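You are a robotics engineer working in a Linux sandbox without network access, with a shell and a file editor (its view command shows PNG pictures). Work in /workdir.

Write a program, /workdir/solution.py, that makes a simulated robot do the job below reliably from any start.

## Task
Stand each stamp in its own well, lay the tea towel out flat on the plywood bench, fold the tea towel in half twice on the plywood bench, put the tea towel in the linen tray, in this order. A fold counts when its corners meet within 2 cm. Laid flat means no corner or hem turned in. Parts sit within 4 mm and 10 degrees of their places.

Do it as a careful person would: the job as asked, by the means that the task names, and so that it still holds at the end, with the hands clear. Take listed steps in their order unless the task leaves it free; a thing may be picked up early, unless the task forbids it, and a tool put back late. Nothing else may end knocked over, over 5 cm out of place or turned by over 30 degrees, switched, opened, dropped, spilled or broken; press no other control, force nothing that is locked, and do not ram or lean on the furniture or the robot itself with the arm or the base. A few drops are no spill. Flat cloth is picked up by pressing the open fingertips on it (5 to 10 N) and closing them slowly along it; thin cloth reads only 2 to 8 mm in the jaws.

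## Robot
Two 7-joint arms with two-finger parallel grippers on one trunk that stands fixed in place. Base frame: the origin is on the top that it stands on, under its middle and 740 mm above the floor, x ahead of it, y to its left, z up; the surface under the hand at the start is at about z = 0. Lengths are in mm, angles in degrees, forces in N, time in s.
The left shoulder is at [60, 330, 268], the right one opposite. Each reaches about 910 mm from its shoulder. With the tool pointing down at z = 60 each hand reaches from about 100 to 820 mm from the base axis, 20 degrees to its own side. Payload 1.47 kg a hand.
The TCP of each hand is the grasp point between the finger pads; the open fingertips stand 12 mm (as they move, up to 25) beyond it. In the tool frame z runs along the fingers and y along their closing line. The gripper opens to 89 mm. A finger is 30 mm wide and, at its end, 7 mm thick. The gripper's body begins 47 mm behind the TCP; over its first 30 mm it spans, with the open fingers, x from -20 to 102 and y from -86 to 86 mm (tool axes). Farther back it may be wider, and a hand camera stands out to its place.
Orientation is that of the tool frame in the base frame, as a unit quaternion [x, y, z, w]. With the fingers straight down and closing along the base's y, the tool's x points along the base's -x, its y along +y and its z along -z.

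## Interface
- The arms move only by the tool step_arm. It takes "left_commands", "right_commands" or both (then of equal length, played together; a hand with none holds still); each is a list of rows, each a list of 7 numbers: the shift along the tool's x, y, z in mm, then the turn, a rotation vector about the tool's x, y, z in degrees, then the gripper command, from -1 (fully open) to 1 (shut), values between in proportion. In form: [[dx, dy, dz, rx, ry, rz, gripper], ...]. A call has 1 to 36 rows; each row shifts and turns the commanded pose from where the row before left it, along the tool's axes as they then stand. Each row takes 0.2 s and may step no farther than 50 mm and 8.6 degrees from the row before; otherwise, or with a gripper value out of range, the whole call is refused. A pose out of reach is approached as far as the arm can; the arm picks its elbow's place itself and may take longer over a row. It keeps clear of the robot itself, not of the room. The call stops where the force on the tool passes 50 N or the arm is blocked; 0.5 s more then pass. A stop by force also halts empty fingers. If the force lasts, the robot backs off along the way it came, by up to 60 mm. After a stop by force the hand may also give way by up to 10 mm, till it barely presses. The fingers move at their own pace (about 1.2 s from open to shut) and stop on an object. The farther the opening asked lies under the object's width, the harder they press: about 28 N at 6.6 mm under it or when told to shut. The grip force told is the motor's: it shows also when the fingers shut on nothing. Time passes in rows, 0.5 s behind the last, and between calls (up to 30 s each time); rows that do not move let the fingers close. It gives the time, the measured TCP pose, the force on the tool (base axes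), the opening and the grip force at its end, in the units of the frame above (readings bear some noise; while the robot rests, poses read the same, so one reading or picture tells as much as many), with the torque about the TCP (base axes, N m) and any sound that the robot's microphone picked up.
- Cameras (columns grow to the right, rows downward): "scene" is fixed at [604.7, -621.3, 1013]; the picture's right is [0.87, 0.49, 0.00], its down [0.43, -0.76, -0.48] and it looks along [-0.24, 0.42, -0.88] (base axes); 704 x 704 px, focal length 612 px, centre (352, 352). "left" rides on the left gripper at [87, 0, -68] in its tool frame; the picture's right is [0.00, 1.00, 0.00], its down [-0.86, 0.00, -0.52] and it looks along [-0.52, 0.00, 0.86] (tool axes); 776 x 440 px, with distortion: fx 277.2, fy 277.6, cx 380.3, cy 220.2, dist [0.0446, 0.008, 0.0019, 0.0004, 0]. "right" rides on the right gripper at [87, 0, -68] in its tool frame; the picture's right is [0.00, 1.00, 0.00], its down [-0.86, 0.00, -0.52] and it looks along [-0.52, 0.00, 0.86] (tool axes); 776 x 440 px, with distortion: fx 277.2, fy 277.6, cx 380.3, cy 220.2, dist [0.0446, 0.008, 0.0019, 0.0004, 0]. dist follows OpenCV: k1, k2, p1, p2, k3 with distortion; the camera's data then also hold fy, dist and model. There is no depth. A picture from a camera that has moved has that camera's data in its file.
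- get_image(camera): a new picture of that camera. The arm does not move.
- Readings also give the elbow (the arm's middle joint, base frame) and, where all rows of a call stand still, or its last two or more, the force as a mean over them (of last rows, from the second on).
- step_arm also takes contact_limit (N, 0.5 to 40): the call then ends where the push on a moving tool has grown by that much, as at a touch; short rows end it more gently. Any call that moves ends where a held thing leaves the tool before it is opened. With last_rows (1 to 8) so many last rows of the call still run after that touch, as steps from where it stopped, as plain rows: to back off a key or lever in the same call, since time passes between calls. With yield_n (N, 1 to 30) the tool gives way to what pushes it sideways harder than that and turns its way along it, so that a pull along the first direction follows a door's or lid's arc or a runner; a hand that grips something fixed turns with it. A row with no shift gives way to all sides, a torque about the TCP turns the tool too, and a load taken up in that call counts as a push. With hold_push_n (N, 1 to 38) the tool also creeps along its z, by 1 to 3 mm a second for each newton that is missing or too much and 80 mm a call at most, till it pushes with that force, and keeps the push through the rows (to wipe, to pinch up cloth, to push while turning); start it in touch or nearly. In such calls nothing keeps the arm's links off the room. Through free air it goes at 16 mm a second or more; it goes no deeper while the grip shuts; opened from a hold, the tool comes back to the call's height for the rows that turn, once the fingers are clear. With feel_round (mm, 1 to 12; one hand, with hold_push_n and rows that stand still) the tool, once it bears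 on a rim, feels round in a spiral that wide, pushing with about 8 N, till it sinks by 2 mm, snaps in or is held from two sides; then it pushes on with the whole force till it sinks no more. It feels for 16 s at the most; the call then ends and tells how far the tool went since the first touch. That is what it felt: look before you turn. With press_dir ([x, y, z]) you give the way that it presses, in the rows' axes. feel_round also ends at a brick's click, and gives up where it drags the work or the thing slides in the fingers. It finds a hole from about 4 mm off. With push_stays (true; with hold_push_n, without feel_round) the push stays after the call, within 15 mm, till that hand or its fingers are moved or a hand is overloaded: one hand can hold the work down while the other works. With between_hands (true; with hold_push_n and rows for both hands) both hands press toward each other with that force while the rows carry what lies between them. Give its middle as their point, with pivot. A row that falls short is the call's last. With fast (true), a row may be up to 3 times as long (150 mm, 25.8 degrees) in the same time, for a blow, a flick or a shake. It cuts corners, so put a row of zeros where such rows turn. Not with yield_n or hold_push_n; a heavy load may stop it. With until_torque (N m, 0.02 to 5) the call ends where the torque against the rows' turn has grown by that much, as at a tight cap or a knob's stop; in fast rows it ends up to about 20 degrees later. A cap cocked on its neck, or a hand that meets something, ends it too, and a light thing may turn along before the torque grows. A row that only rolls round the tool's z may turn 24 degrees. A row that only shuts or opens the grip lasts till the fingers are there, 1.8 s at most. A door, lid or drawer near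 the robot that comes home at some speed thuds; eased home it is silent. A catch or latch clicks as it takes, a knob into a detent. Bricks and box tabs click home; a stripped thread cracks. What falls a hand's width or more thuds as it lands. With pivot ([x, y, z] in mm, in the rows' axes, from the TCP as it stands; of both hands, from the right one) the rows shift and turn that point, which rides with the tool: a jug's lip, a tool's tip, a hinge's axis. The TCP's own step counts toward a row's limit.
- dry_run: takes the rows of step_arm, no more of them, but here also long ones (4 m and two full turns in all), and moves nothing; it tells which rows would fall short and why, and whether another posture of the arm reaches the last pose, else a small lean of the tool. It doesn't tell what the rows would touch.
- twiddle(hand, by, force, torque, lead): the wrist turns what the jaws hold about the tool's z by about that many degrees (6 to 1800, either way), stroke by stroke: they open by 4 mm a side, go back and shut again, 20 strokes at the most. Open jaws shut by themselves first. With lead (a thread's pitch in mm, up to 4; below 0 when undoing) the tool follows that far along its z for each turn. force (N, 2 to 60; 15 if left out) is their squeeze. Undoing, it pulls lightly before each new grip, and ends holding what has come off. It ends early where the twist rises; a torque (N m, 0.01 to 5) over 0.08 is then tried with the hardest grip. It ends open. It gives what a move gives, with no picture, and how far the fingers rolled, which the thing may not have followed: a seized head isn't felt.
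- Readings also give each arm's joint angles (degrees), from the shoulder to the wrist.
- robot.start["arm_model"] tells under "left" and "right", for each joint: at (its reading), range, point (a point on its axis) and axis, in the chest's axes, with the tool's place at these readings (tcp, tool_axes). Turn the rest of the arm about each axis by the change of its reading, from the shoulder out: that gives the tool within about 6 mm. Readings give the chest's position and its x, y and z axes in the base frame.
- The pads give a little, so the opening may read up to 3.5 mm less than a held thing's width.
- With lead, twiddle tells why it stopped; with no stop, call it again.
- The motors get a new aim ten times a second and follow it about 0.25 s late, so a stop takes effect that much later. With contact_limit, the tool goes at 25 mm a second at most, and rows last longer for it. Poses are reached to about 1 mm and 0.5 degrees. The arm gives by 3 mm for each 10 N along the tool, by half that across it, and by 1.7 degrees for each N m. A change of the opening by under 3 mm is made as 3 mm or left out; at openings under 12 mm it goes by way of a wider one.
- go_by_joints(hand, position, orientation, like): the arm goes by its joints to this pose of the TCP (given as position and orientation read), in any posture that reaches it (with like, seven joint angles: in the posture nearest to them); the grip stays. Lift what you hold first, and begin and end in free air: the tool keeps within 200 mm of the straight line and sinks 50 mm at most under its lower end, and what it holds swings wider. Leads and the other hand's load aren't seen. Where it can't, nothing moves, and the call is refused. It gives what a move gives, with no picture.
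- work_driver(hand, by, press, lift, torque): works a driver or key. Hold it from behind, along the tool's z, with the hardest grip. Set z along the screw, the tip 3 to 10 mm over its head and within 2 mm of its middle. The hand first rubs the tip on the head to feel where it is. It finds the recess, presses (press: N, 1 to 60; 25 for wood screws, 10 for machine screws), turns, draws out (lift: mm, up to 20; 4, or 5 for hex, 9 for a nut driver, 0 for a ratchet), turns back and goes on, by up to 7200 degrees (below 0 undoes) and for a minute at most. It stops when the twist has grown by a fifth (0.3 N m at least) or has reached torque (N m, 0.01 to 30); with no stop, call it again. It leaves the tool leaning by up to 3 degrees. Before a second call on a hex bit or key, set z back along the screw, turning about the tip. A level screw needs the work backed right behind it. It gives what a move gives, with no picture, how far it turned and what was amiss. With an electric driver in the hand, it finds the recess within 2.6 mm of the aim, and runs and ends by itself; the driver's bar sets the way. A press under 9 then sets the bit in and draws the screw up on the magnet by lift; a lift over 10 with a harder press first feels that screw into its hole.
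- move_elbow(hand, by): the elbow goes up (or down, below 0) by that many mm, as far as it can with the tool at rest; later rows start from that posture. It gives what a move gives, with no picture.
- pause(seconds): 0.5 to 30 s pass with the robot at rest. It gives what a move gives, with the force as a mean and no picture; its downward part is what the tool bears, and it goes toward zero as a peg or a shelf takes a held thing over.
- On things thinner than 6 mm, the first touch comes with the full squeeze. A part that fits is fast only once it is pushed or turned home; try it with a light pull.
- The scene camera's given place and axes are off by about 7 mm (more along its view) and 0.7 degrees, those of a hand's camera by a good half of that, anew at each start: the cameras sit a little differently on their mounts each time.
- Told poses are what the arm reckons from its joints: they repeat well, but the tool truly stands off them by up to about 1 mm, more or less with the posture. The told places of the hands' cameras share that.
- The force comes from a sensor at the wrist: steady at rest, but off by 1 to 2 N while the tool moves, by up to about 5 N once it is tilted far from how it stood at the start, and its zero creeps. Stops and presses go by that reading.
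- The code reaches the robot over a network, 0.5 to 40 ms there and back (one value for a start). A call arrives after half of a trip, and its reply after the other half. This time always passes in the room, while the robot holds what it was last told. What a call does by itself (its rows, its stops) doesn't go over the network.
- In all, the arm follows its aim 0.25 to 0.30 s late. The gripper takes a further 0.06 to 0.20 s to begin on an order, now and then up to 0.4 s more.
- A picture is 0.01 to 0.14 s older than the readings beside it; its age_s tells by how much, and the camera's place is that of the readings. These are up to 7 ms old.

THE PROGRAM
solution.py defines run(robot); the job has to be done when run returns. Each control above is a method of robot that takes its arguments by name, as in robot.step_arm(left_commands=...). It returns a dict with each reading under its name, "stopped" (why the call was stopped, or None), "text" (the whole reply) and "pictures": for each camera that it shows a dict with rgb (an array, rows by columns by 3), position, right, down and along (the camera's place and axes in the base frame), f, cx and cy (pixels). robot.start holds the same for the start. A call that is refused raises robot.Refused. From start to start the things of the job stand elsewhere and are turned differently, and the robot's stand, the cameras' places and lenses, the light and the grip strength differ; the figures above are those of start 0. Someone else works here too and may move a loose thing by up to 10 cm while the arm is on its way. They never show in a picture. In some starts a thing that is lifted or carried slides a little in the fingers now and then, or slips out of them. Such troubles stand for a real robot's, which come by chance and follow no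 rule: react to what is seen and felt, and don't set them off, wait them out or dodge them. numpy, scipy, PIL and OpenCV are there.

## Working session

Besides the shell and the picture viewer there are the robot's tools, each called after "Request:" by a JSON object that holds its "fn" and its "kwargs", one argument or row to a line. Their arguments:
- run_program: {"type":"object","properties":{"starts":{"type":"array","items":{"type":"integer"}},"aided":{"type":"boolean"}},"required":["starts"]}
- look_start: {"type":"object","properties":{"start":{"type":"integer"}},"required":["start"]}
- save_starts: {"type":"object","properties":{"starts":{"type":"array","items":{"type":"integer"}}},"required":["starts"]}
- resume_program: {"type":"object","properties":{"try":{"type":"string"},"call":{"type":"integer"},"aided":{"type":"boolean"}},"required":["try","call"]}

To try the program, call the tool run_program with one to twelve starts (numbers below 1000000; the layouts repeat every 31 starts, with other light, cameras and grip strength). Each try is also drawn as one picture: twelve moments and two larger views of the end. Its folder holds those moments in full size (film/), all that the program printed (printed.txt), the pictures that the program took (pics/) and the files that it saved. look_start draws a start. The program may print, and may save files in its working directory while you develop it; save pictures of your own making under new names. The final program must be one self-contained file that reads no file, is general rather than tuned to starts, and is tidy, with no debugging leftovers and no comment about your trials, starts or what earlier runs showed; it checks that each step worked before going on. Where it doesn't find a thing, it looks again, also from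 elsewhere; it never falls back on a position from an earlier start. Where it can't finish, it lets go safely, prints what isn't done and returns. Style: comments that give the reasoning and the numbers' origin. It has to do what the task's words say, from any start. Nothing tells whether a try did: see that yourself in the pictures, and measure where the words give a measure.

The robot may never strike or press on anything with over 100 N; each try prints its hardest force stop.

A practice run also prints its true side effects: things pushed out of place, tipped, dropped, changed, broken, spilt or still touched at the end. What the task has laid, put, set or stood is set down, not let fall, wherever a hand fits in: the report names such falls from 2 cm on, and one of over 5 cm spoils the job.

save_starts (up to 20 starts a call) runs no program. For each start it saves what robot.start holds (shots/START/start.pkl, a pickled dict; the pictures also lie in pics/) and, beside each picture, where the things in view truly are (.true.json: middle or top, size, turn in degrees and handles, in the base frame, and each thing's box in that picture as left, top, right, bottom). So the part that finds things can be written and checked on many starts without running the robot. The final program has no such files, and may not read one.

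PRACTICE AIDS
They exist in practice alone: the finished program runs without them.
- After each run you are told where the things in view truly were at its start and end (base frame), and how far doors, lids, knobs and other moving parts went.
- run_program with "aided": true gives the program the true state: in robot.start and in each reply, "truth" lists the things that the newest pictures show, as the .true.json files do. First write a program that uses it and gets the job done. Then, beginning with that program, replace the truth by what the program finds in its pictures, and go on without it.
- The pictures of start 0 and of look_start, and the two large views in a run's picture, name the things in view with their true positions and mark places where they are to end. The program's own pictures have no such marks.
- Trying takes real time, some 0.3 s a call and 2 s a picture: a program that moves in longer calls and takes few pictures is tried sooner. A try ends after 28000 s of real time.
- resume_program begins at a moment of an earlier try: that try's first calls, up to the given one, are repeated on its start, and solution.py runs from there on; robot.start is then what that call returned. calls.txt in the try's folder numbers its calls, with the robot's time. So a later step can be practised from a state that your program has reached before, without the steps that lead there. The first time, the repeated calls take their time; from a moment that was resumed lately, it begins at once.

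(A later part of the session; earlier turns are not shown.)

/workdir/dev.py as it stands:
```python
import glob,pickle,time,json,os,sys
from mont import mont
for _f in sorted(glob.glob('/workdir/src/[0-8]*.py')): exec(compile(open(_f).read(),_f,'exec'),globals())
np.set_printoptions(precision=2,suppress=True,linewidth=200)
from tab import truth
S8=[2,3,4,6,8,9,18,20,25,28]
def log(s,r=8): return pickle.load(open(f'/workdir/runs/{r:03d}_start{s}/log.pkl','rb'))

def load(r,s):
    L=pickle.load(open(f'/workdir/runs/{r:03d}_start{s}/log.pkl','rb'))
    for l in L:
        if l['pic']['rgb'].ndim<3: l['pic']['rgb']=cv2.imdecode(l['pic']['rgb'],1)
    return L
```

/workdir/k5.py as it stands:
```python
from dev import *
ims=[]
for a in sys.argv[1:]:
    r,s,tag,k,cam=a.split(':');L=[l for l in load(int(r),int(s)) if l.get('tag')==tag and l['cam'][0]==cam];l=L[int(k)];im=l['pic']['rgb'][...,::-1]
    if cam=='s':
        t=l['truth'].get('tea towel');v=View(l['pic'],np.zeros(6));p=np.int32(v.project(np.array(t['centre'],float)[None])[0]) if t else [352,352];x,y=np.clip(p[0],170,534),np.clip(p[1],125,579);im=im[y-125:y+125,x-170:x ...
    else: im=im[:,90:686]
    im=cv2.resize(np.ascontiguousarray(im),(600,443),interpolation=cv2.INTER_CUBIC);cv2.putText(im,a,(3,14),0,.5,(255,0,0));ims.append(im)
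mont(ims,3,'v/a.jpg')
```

View /workdir/v/a.jpg

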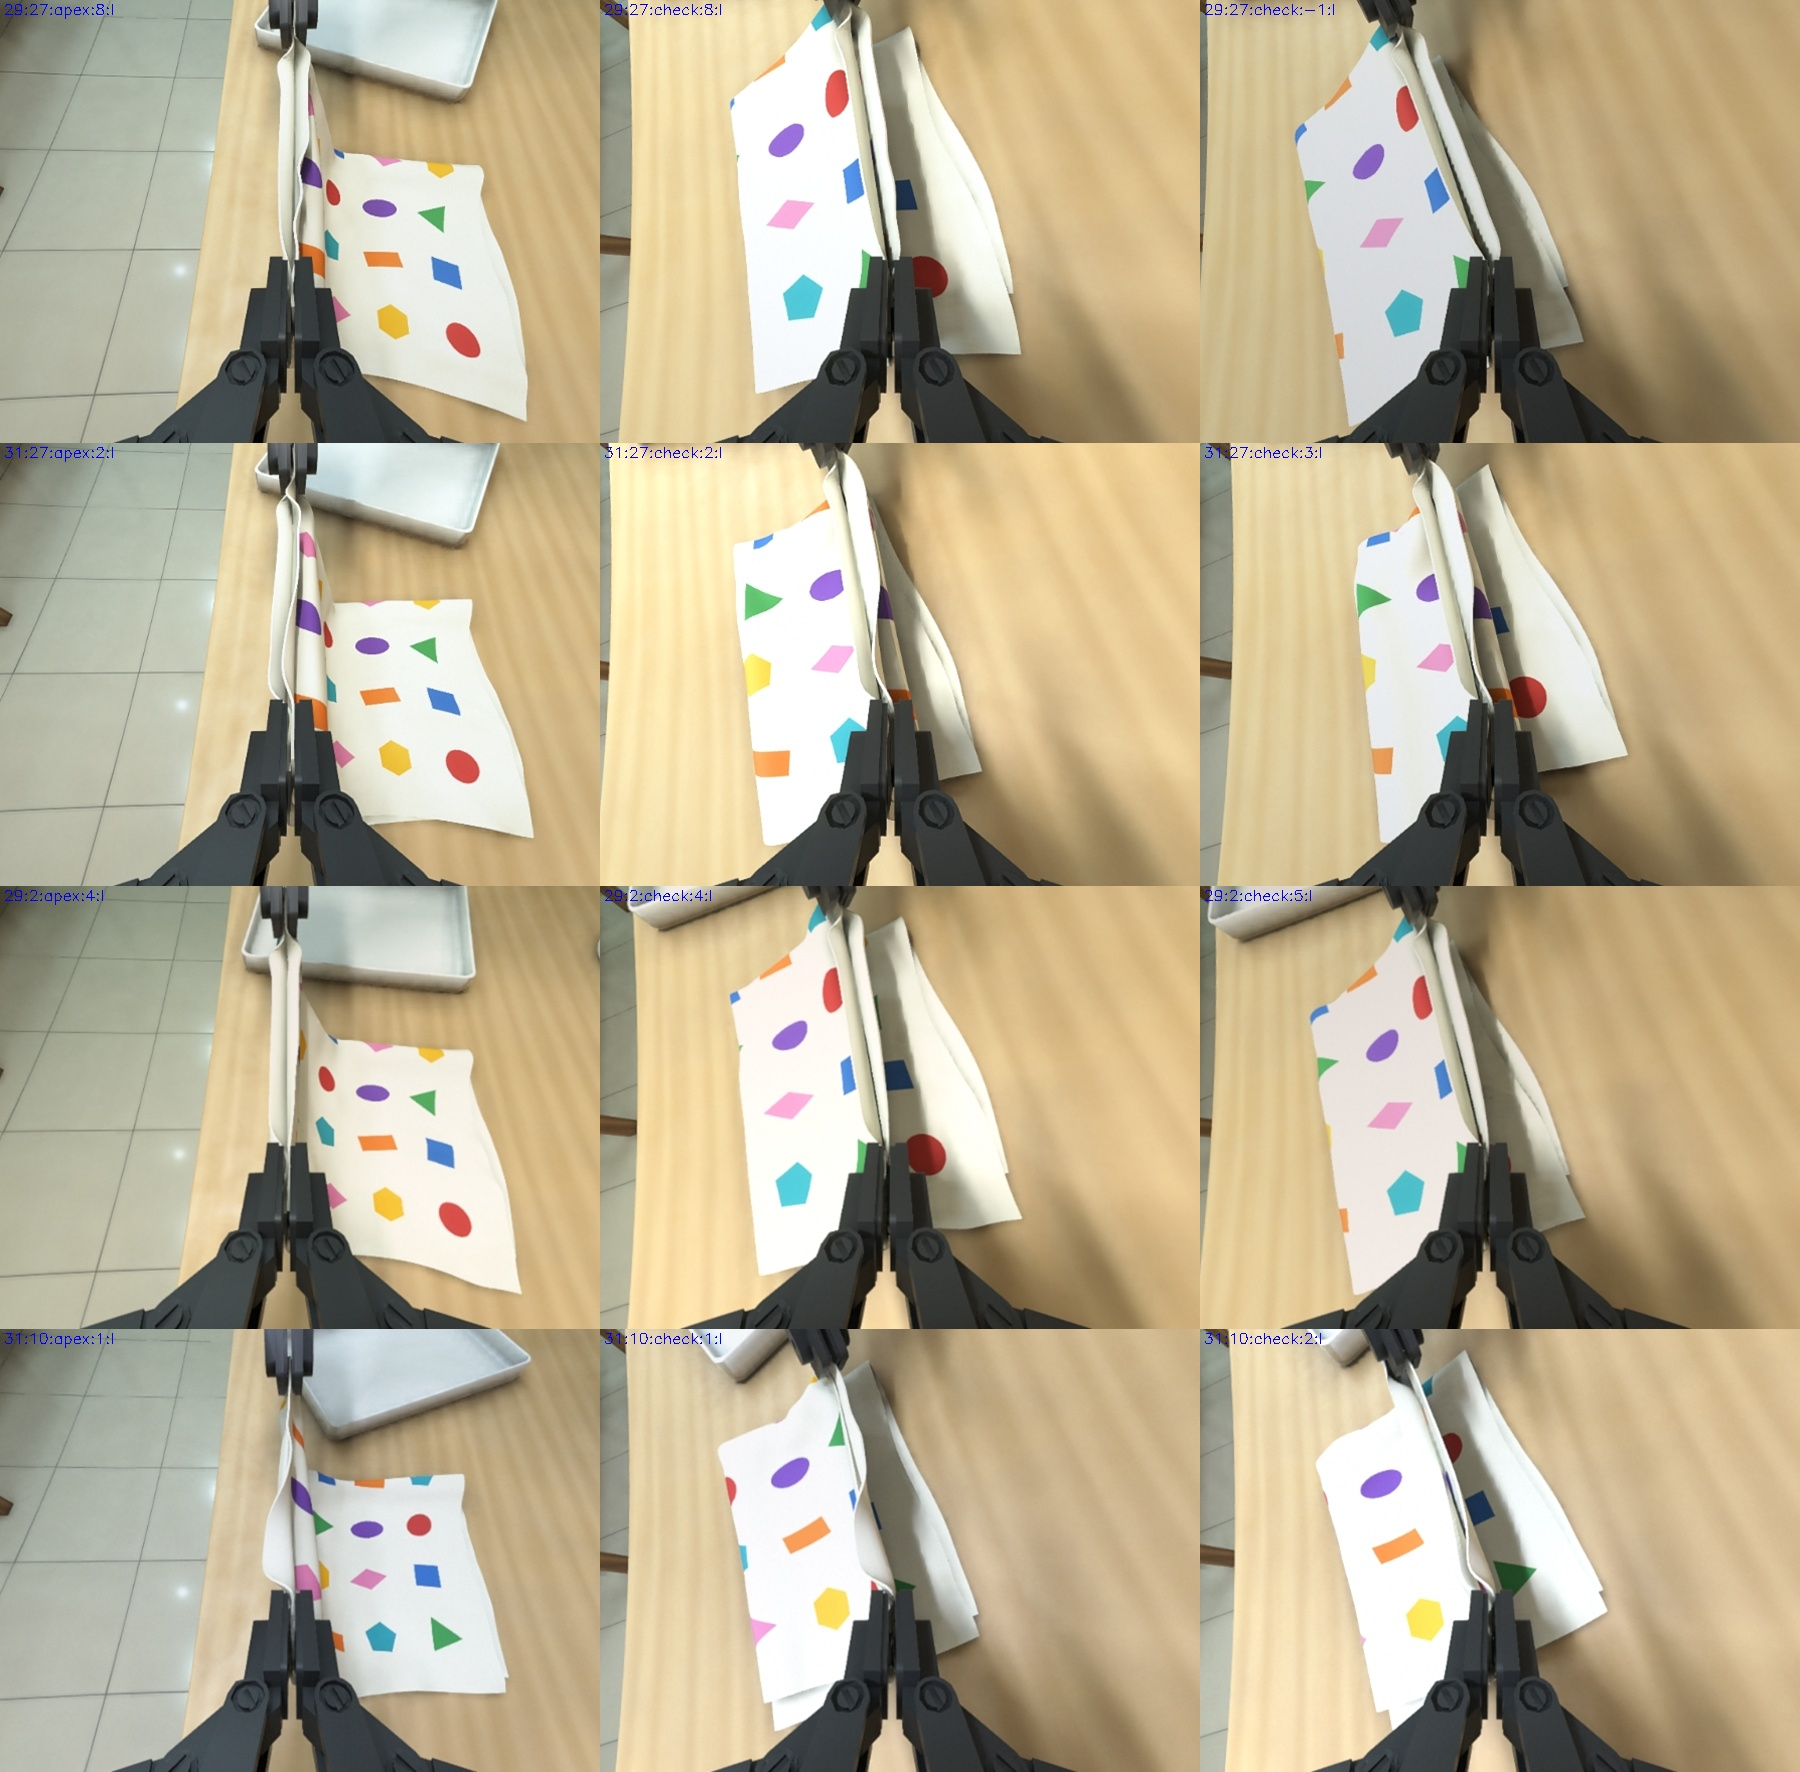

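```bash
cd /workdir && python3 k5.py 31:18:hover:-1:r 31:18:out:-1:l 31:18:held:-1:s 31:4:hover:-1:r 31:4:out:-1:l 31:4:held:-1:s 31:10:out:-1:l 31:10:held:-1:s 31:10:T:-1:r 31:11:out:-1:l 31:11:held:-1:s 31:11:T:-1:r; awk '/EXP F2seen/{f=1} f' runs/031_start18/notes.txt | cut -c1-230 | head -70
```

```text
EXP F2seen [222,168] [22, 7, 42, 34, 36, 36]
     t 865.5 #450 l[399.8, 220.0, 300.0, -240.0, 0.0, 0.0] w88.8 F[0.5, 0.6, 0.7] E[-3, 361, 556] 
     elbow right -52 [-32.0, -356.1, 550.0] [-32.0, -356.1, 550.0] [-0.9  0.7 -0.3 -0.1 -0.1  0.2  0. ] 866.4
     t 870.4 #452 r[320.7, -421.6, 390.0, -90.0, 16.0, -0.0] w88.8 F[-0.4, -0.4, 0.3] E[-77, -481, 484] 
     pic 92 right
EXP tray (array([ 320., -378.]), 10) 0.95 [ 5. -1.]
     elbow right -201 [-77.1, -481.9, 484.2] [-61.1, -326.9, 540.1] [-0.7  0.7 -0.4 -0.3 -0.   0.1  0. ] 872.7
     t 876.5 #455 r[422.5, -54.3, 52.4, -81.2, 0.0, -0.0] w78.9 F[-0.1, -0.3, 0.3] E[181, -285, 536] 
     pic 93 right
  TRUTH hover (0.27, 31.0, [[521, 44, 4], [509, 32, 19], [525, 8, 1], [522, 2, 3]])
EXP hover 5 5 8
     t 878.5 #457 r[422.6, -54.2, 24.5, -81.2, 0.0, -0.0] w78.9 F[-0.1, -0.2, 0.2] E[201, -280, 526] 
     t 879.9 #458 r[422.8, -54.2, 19.3, -81.2, 0.1, -0.1] w79.6 F[-0.9, -1.3, 5.4] E[203, -279, 523] 
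     t 884.1 #459 r[521.3, -41.7, 19.3, -90.2, -0.2, -0.2] w79.6 F[-1.5, -0.4, 4.3] E[254, -267, 485] 
     t 885.7 #460 r[521.3, -41.7, 50.8, -90.2, -0.2, -0.1] w78.9 F[-0.2, -0.4, 0.3] E[240, -271, 498] 
     t 888.8 #461 l[461.7, 180.4, 236.6, -214.3, 0.0, 10.8] w82.1 F[0.4, 0.8, 0.6] E[84, 326, 565] r[531.3, -114.0, 139.1, -128.6, -0.1, -10.7] w78.9 F[-0.3, 0.2, 0.2] E[204, -303, 527] 
     t 891.2 #462 l[544.5, 127.9, 152.2, -180.0, -0.0, 25.0] w74.8 F[0.5, 0.8, 1.1] E[167, 297, 543] r[544.4, -210.6, 151.9, -180.0, -0.0, -25.0] w75.9 F[-1.0, -0.1, 0.4] E[163, -332, 546] 
     pic 94 left
  TRUTH out (0.23, 33.0, [[571, 33, -67], [595, 28, -46], [562, 3, -66], [579, -4, -61]])
EXP out 4 5 [[-1,2],[3,3]] true [[23,-21],[25,123]]
     t 893.2 #464 l[579.5, 62.9, 86.3, -188.0, 0.0, 55.0] w74.8 F[0.8, 0.7, 2.0] E[270, 301, 477] r[579.6, -141.0, 86.2, -172.0, 0.1, -55.0] w75.9 F[-1.3, 0.1, 0.1] E[267, -367, 478] 
     t 897.4 #465 l[575.6, 62.7, -4.6, -188.0, 0.0, 55.0] w74.8 F[0.7, 0.8, 1.8] E[306, 297, 430] r[575.6, -141.1, -4.8, -172.0, -0.0, -54.9] w75.9 F[-1.2, 0.0, 0.4] E[306, -372, 429] 
     t 899.6 #466 l[575.5, 12.6, -4.7, -188.0, 0.0, 54.9] w74.8 F[0.8, 0.8, 2.0] E[307, 275, 424] r[575.6, -91.0, -4.8, -172.0, -0.0, -54.9] w75.9 F[-1.6, 0.2, 0.1] E[311, -354, 425] 
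     t 903.1 #467 l[581.5, 38.1, 14.9, -180.0, -0.1, 55.2] w4.4 F[0.4, -4.4, 5.8] E[294, 288, 447] r[581.4, -116.7, 14.1, -180.0, 0.0, -55.1] w11.3 F[-0.8, 4.0, 0.8] E[294, -366, 447] 
     t 903.9 #468 l[581.5, 37.3, 15.6, -180.0, -0.1, 55.3] w4.4 F[0.3, -4.3, 6.2] E[293, 288, 448] r[581.4, -116.2, 14.1, -180.1, 0.0, -55.1] w11.3 F[-0.8, 4.0, 1.0] E[294, -366, 447] 
     pic 95 scene
  TRUTH held (0.25, 33.0, [[565, 5, -16], [619, 20, 11], [587, -11, -59], [598, -15, -44]])
EXP jaws l 4.4 [[-16,-8,20],[37,6,-8],[6,-34,58],[17,-19,52]]
EXP jaws r 11.3 []
EXP hold [4.4, 11.3]
     t 911.9 #470 l[247.0, -245.7, 266.7, -210.2, 27.8, 47.8] w3.2 F[1.3, -3.7, 2.1] E[101, 264, 556] r[267.4, -393.5, 267.0, -133.8, 27.8, -47.9] w10.8 F[-1.7, 5.0, -0.4] E[52, -322, 566] 
     t 913.5 #471 l[205.9, -304.7, 266.2, -207.9, 24.1, 50.0] w3.2 F[2.3, -5.6, 2.3] E[127, 229, 540] r[221.1, -461.2, 266.5, -132.8, 23.4, -50.9] w10.8 F[-2.1, 7.0, -0.6] E[68, -348, 565] 
     short time: 913.5 left_position: [205.9, -304.7, 266.2] left_orientation: [0.839, -0.299, 0.084, 0.447] left_force: [2.3, -5.6, 2.3] left_torque: [0.02, -0.04, 0.03] left_gripper_width: 3.2 left_gripper_for
     t 914.3 #472 l[202.0, -308.2, 266.2, -207.2, 23.7, 50.4] w3.2 F[2.2, -4.5, 2.5] E[128, 228, 539] r[221.8, -463.5, 266.9, -132.6, 23.3, -50.4] w10.8 F[-2.5, 6.3, -0.8] E[68, -348, 565] 
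TROUBLE 2 the left arm fell short 914.3
     pic 96 scene
  TRUTH trouble (0.12, 284.0, [[193, -323, 229], [231, -333, 268], [245, -345, 225], [240, -348, 230]])
     t 918.9 #474 l[195.1, -309.2, 367.8, -269.8, 50.7, -7.9] w3.2 F[1.3, -3.8, 2.6] E[83, 258, 556] r[208.6, -464.9, 368.1, -90.1, 50.7, 8.1] w10.8 F[-2.0, 4.0, -1.1] E[-26, -294, 551] 
     t 923.6 #475 l[386.4, 36.3, 368.2, -269.8, 50.6, -7.9] w3.2 F[0.9, -3.0, 2.6] E[-7, 425, 541] r[399.6, -119.3, 367.6, -90.2, 50.6, 8.1] w10.8 F[-2.0, 2.9, -0.5] E[-57, -244, 528] 
     t 926.4 #476 l[320.0, 36.6, 192.6, -254.8, 49.0, 11.6] w3.2 F[1.4, -3.9, 2.3] E[33, 423, 550] r[333.0, -119.4, 191.8, -105.2, 48.9, -11.7] w10.8 F[-2.1, 4.6, -0.8] E[-44, -251, 536] 
     t 928.8 #477 l[260.2, 36.5, 51.3, -254.8, 49.1, 11.6] w3.2 F[1.3, -4.0, 3.3] E[94, 307, 562] r[273.2, -119.5, 50.6, -105.4, 48.9, -11.7] w10.8 F[-2.0, 4.6, -0.5] E[63, -291, 563] 
     t 931.0 #478 l[260.8, 36.3, 52.0, -254.9, 49.3, 11.5] w40.5 F[0.9, 0.4, 1.6] E[96, 307, 562] r[273.1, -119.3, 50.3, -105.4, 48.9, -11.7] w40.0 F[-1.3, 0.0, 0.5] E[63, -291, 563] 
     t 933.4 #479 l[260.6, 70.7, 150.0, -254.8, 49.1, 11.5] w40.5 F[0.9, 0.6, 1.7] E[-1, 458, 528] r[273.1, -153.5, 148.7, -105.4, 48.9, -11.6] w40.0 F[-1.4, -0.1, 0.1] E[-86, -251, 515] 
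     elbow left 100 [-1.9, 458.0, 528.8] [-16.0, 438.0, 534.9] [-0.2  1.4 -0.4  0.  -0.6  0.2  0. ] 934.5
     elbow right 69 [-86.9, -251.9, 515.1] [-87.0, -272.0, 519.9] [ 0.4 -1.4  0.2 -0.1 -0.1  0.   0. ] 935.4
     t 939.6 #482 l[376.9, 121.8, 249.9, -248.7, -0.2, 0.1] w60.7 F[0.9, 0.8, 0.7] E[12, 324, 561] r[368.4, -258.3, 283.6, -144.9, 0.0, 0.0] w60.0 F[-0.1, -0.2, 0.2] E[-47, -169, 495] 
     elbow right 181 [-47.0, -169.0, 495.1] [-55.9, -297.1, 539.9] [ 0.4 -1.2  0.2  0.   0.   0.   0. ] 941.0
     t 943.2 #484 l[400.2, 219.9, 299.8, -240.0, -0.0, 0.1] w88.8 F[0.5, 0.8, 0.7] E[-10, 330, 557] r[380.1, -430.4, 380.2, -200.0, 0.0, 0.1] w88.8 F[0.2, -0.1, 0.2] E[-12, -283, 553] 
     t 945.2 #485 l[406.5, 3.2, 339.6, -270.1, 15.9, 0.1] w88.8 F[0.6, 0.7, 0.2] E[60, 313, 565] 
     pic 97 left
  TRUTH F2 (0.25, 53.0, [[274, 20, 8], [286, 24, 53], [311, -150, 6], [319, -5, 30]])
TROUBLE 2 the tea towel doesn't lie folded 945.2
     pic 98 scene
  TRUTH trouble (0.25, 53.0, [[274, 20, 8], [286, 24, 53], [311, -150, 6], [319, -5, 30]])
     t 949.0 #488 l[400.1, 220.0, 299.9, -240.1, -0.0, 0.0] w88.8 F[0.7, 0.6, 0.5] E[-11, 332, 557] 
     t 953.0 #489 r[320.2, -423.0, 390.0, -90.0, 16.0, -0.0] w88.8 F[-0.4, -0.2, 0.2] E[-67, -351, 536] 
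     pic 99 right
EXP tray (array([ 319., -376.]), 10) 0.96 [4. 1.]
     t 956.8 #491 r[368.6, -422.3, 386.4, -137.1, 0.0, -0.0] w88.8 F[0.2, -0.1, 0.4] E[-34, -316, 549] 
     t 959.1 #492 r[380.0, -430.1, 380.2, -200.0, -0.0, -0.0] w88.8 F[-0.1, 0.1, 0.2] E[-16, -294, 553] 
     t 961.1 #493 l[390.0, 4.2, 389.8, -270.1, 15.9, 0.0] w88.8 F[0.6, 0.9, 1.2] E[48, 319, 565] 
     pic 100 left
  TRUTH S (0.25, 53.0, [[274, 20, 8], [286, 24, 53], [311, -150, 6], [319, -5, 30]])
flat? inf 4 False 0.25 [-282,-270,-246,-238] 961.1
     t 964.0 #495 l[376.4, 3.6, 310.0, -235.6, 8.6, 0.0] w69.2 F[0.8, 0.5, 0.6] E[37, 315, 563] 
     t 967.2 #496 l[232.5, 3.1, 54.4, -194.3, 0.0, 0.0] w45.3 F[0.8, 0.9, 0.5] E[90, 282, 560] 
     t 969.3 #497 l[232.9, 2.7, 28.3, -194.3, -0.0, -0.1] w45.3 F[0.2, 1.2, 3.0] E[120, 269, 553] stopped in row 5 (left hand): the force on the tool changed by as much as was asked; the commanded pose now lies on the row's line, 
     t 970.6 #498 l[232.9, 3.0, 27.4, -194.1, 0.1, -0.1] w45.5 F[-0.1, 2.1, 7.9] E[121, 270, 552] 
     t 973.0 #499 l[233.6, 2.0, 28.3, -194.2, 0.0, 0.2] w3.9 F[0.7, 0.1, 5.9] E[121, 270, 552] 
EXP hold [3.9]
```

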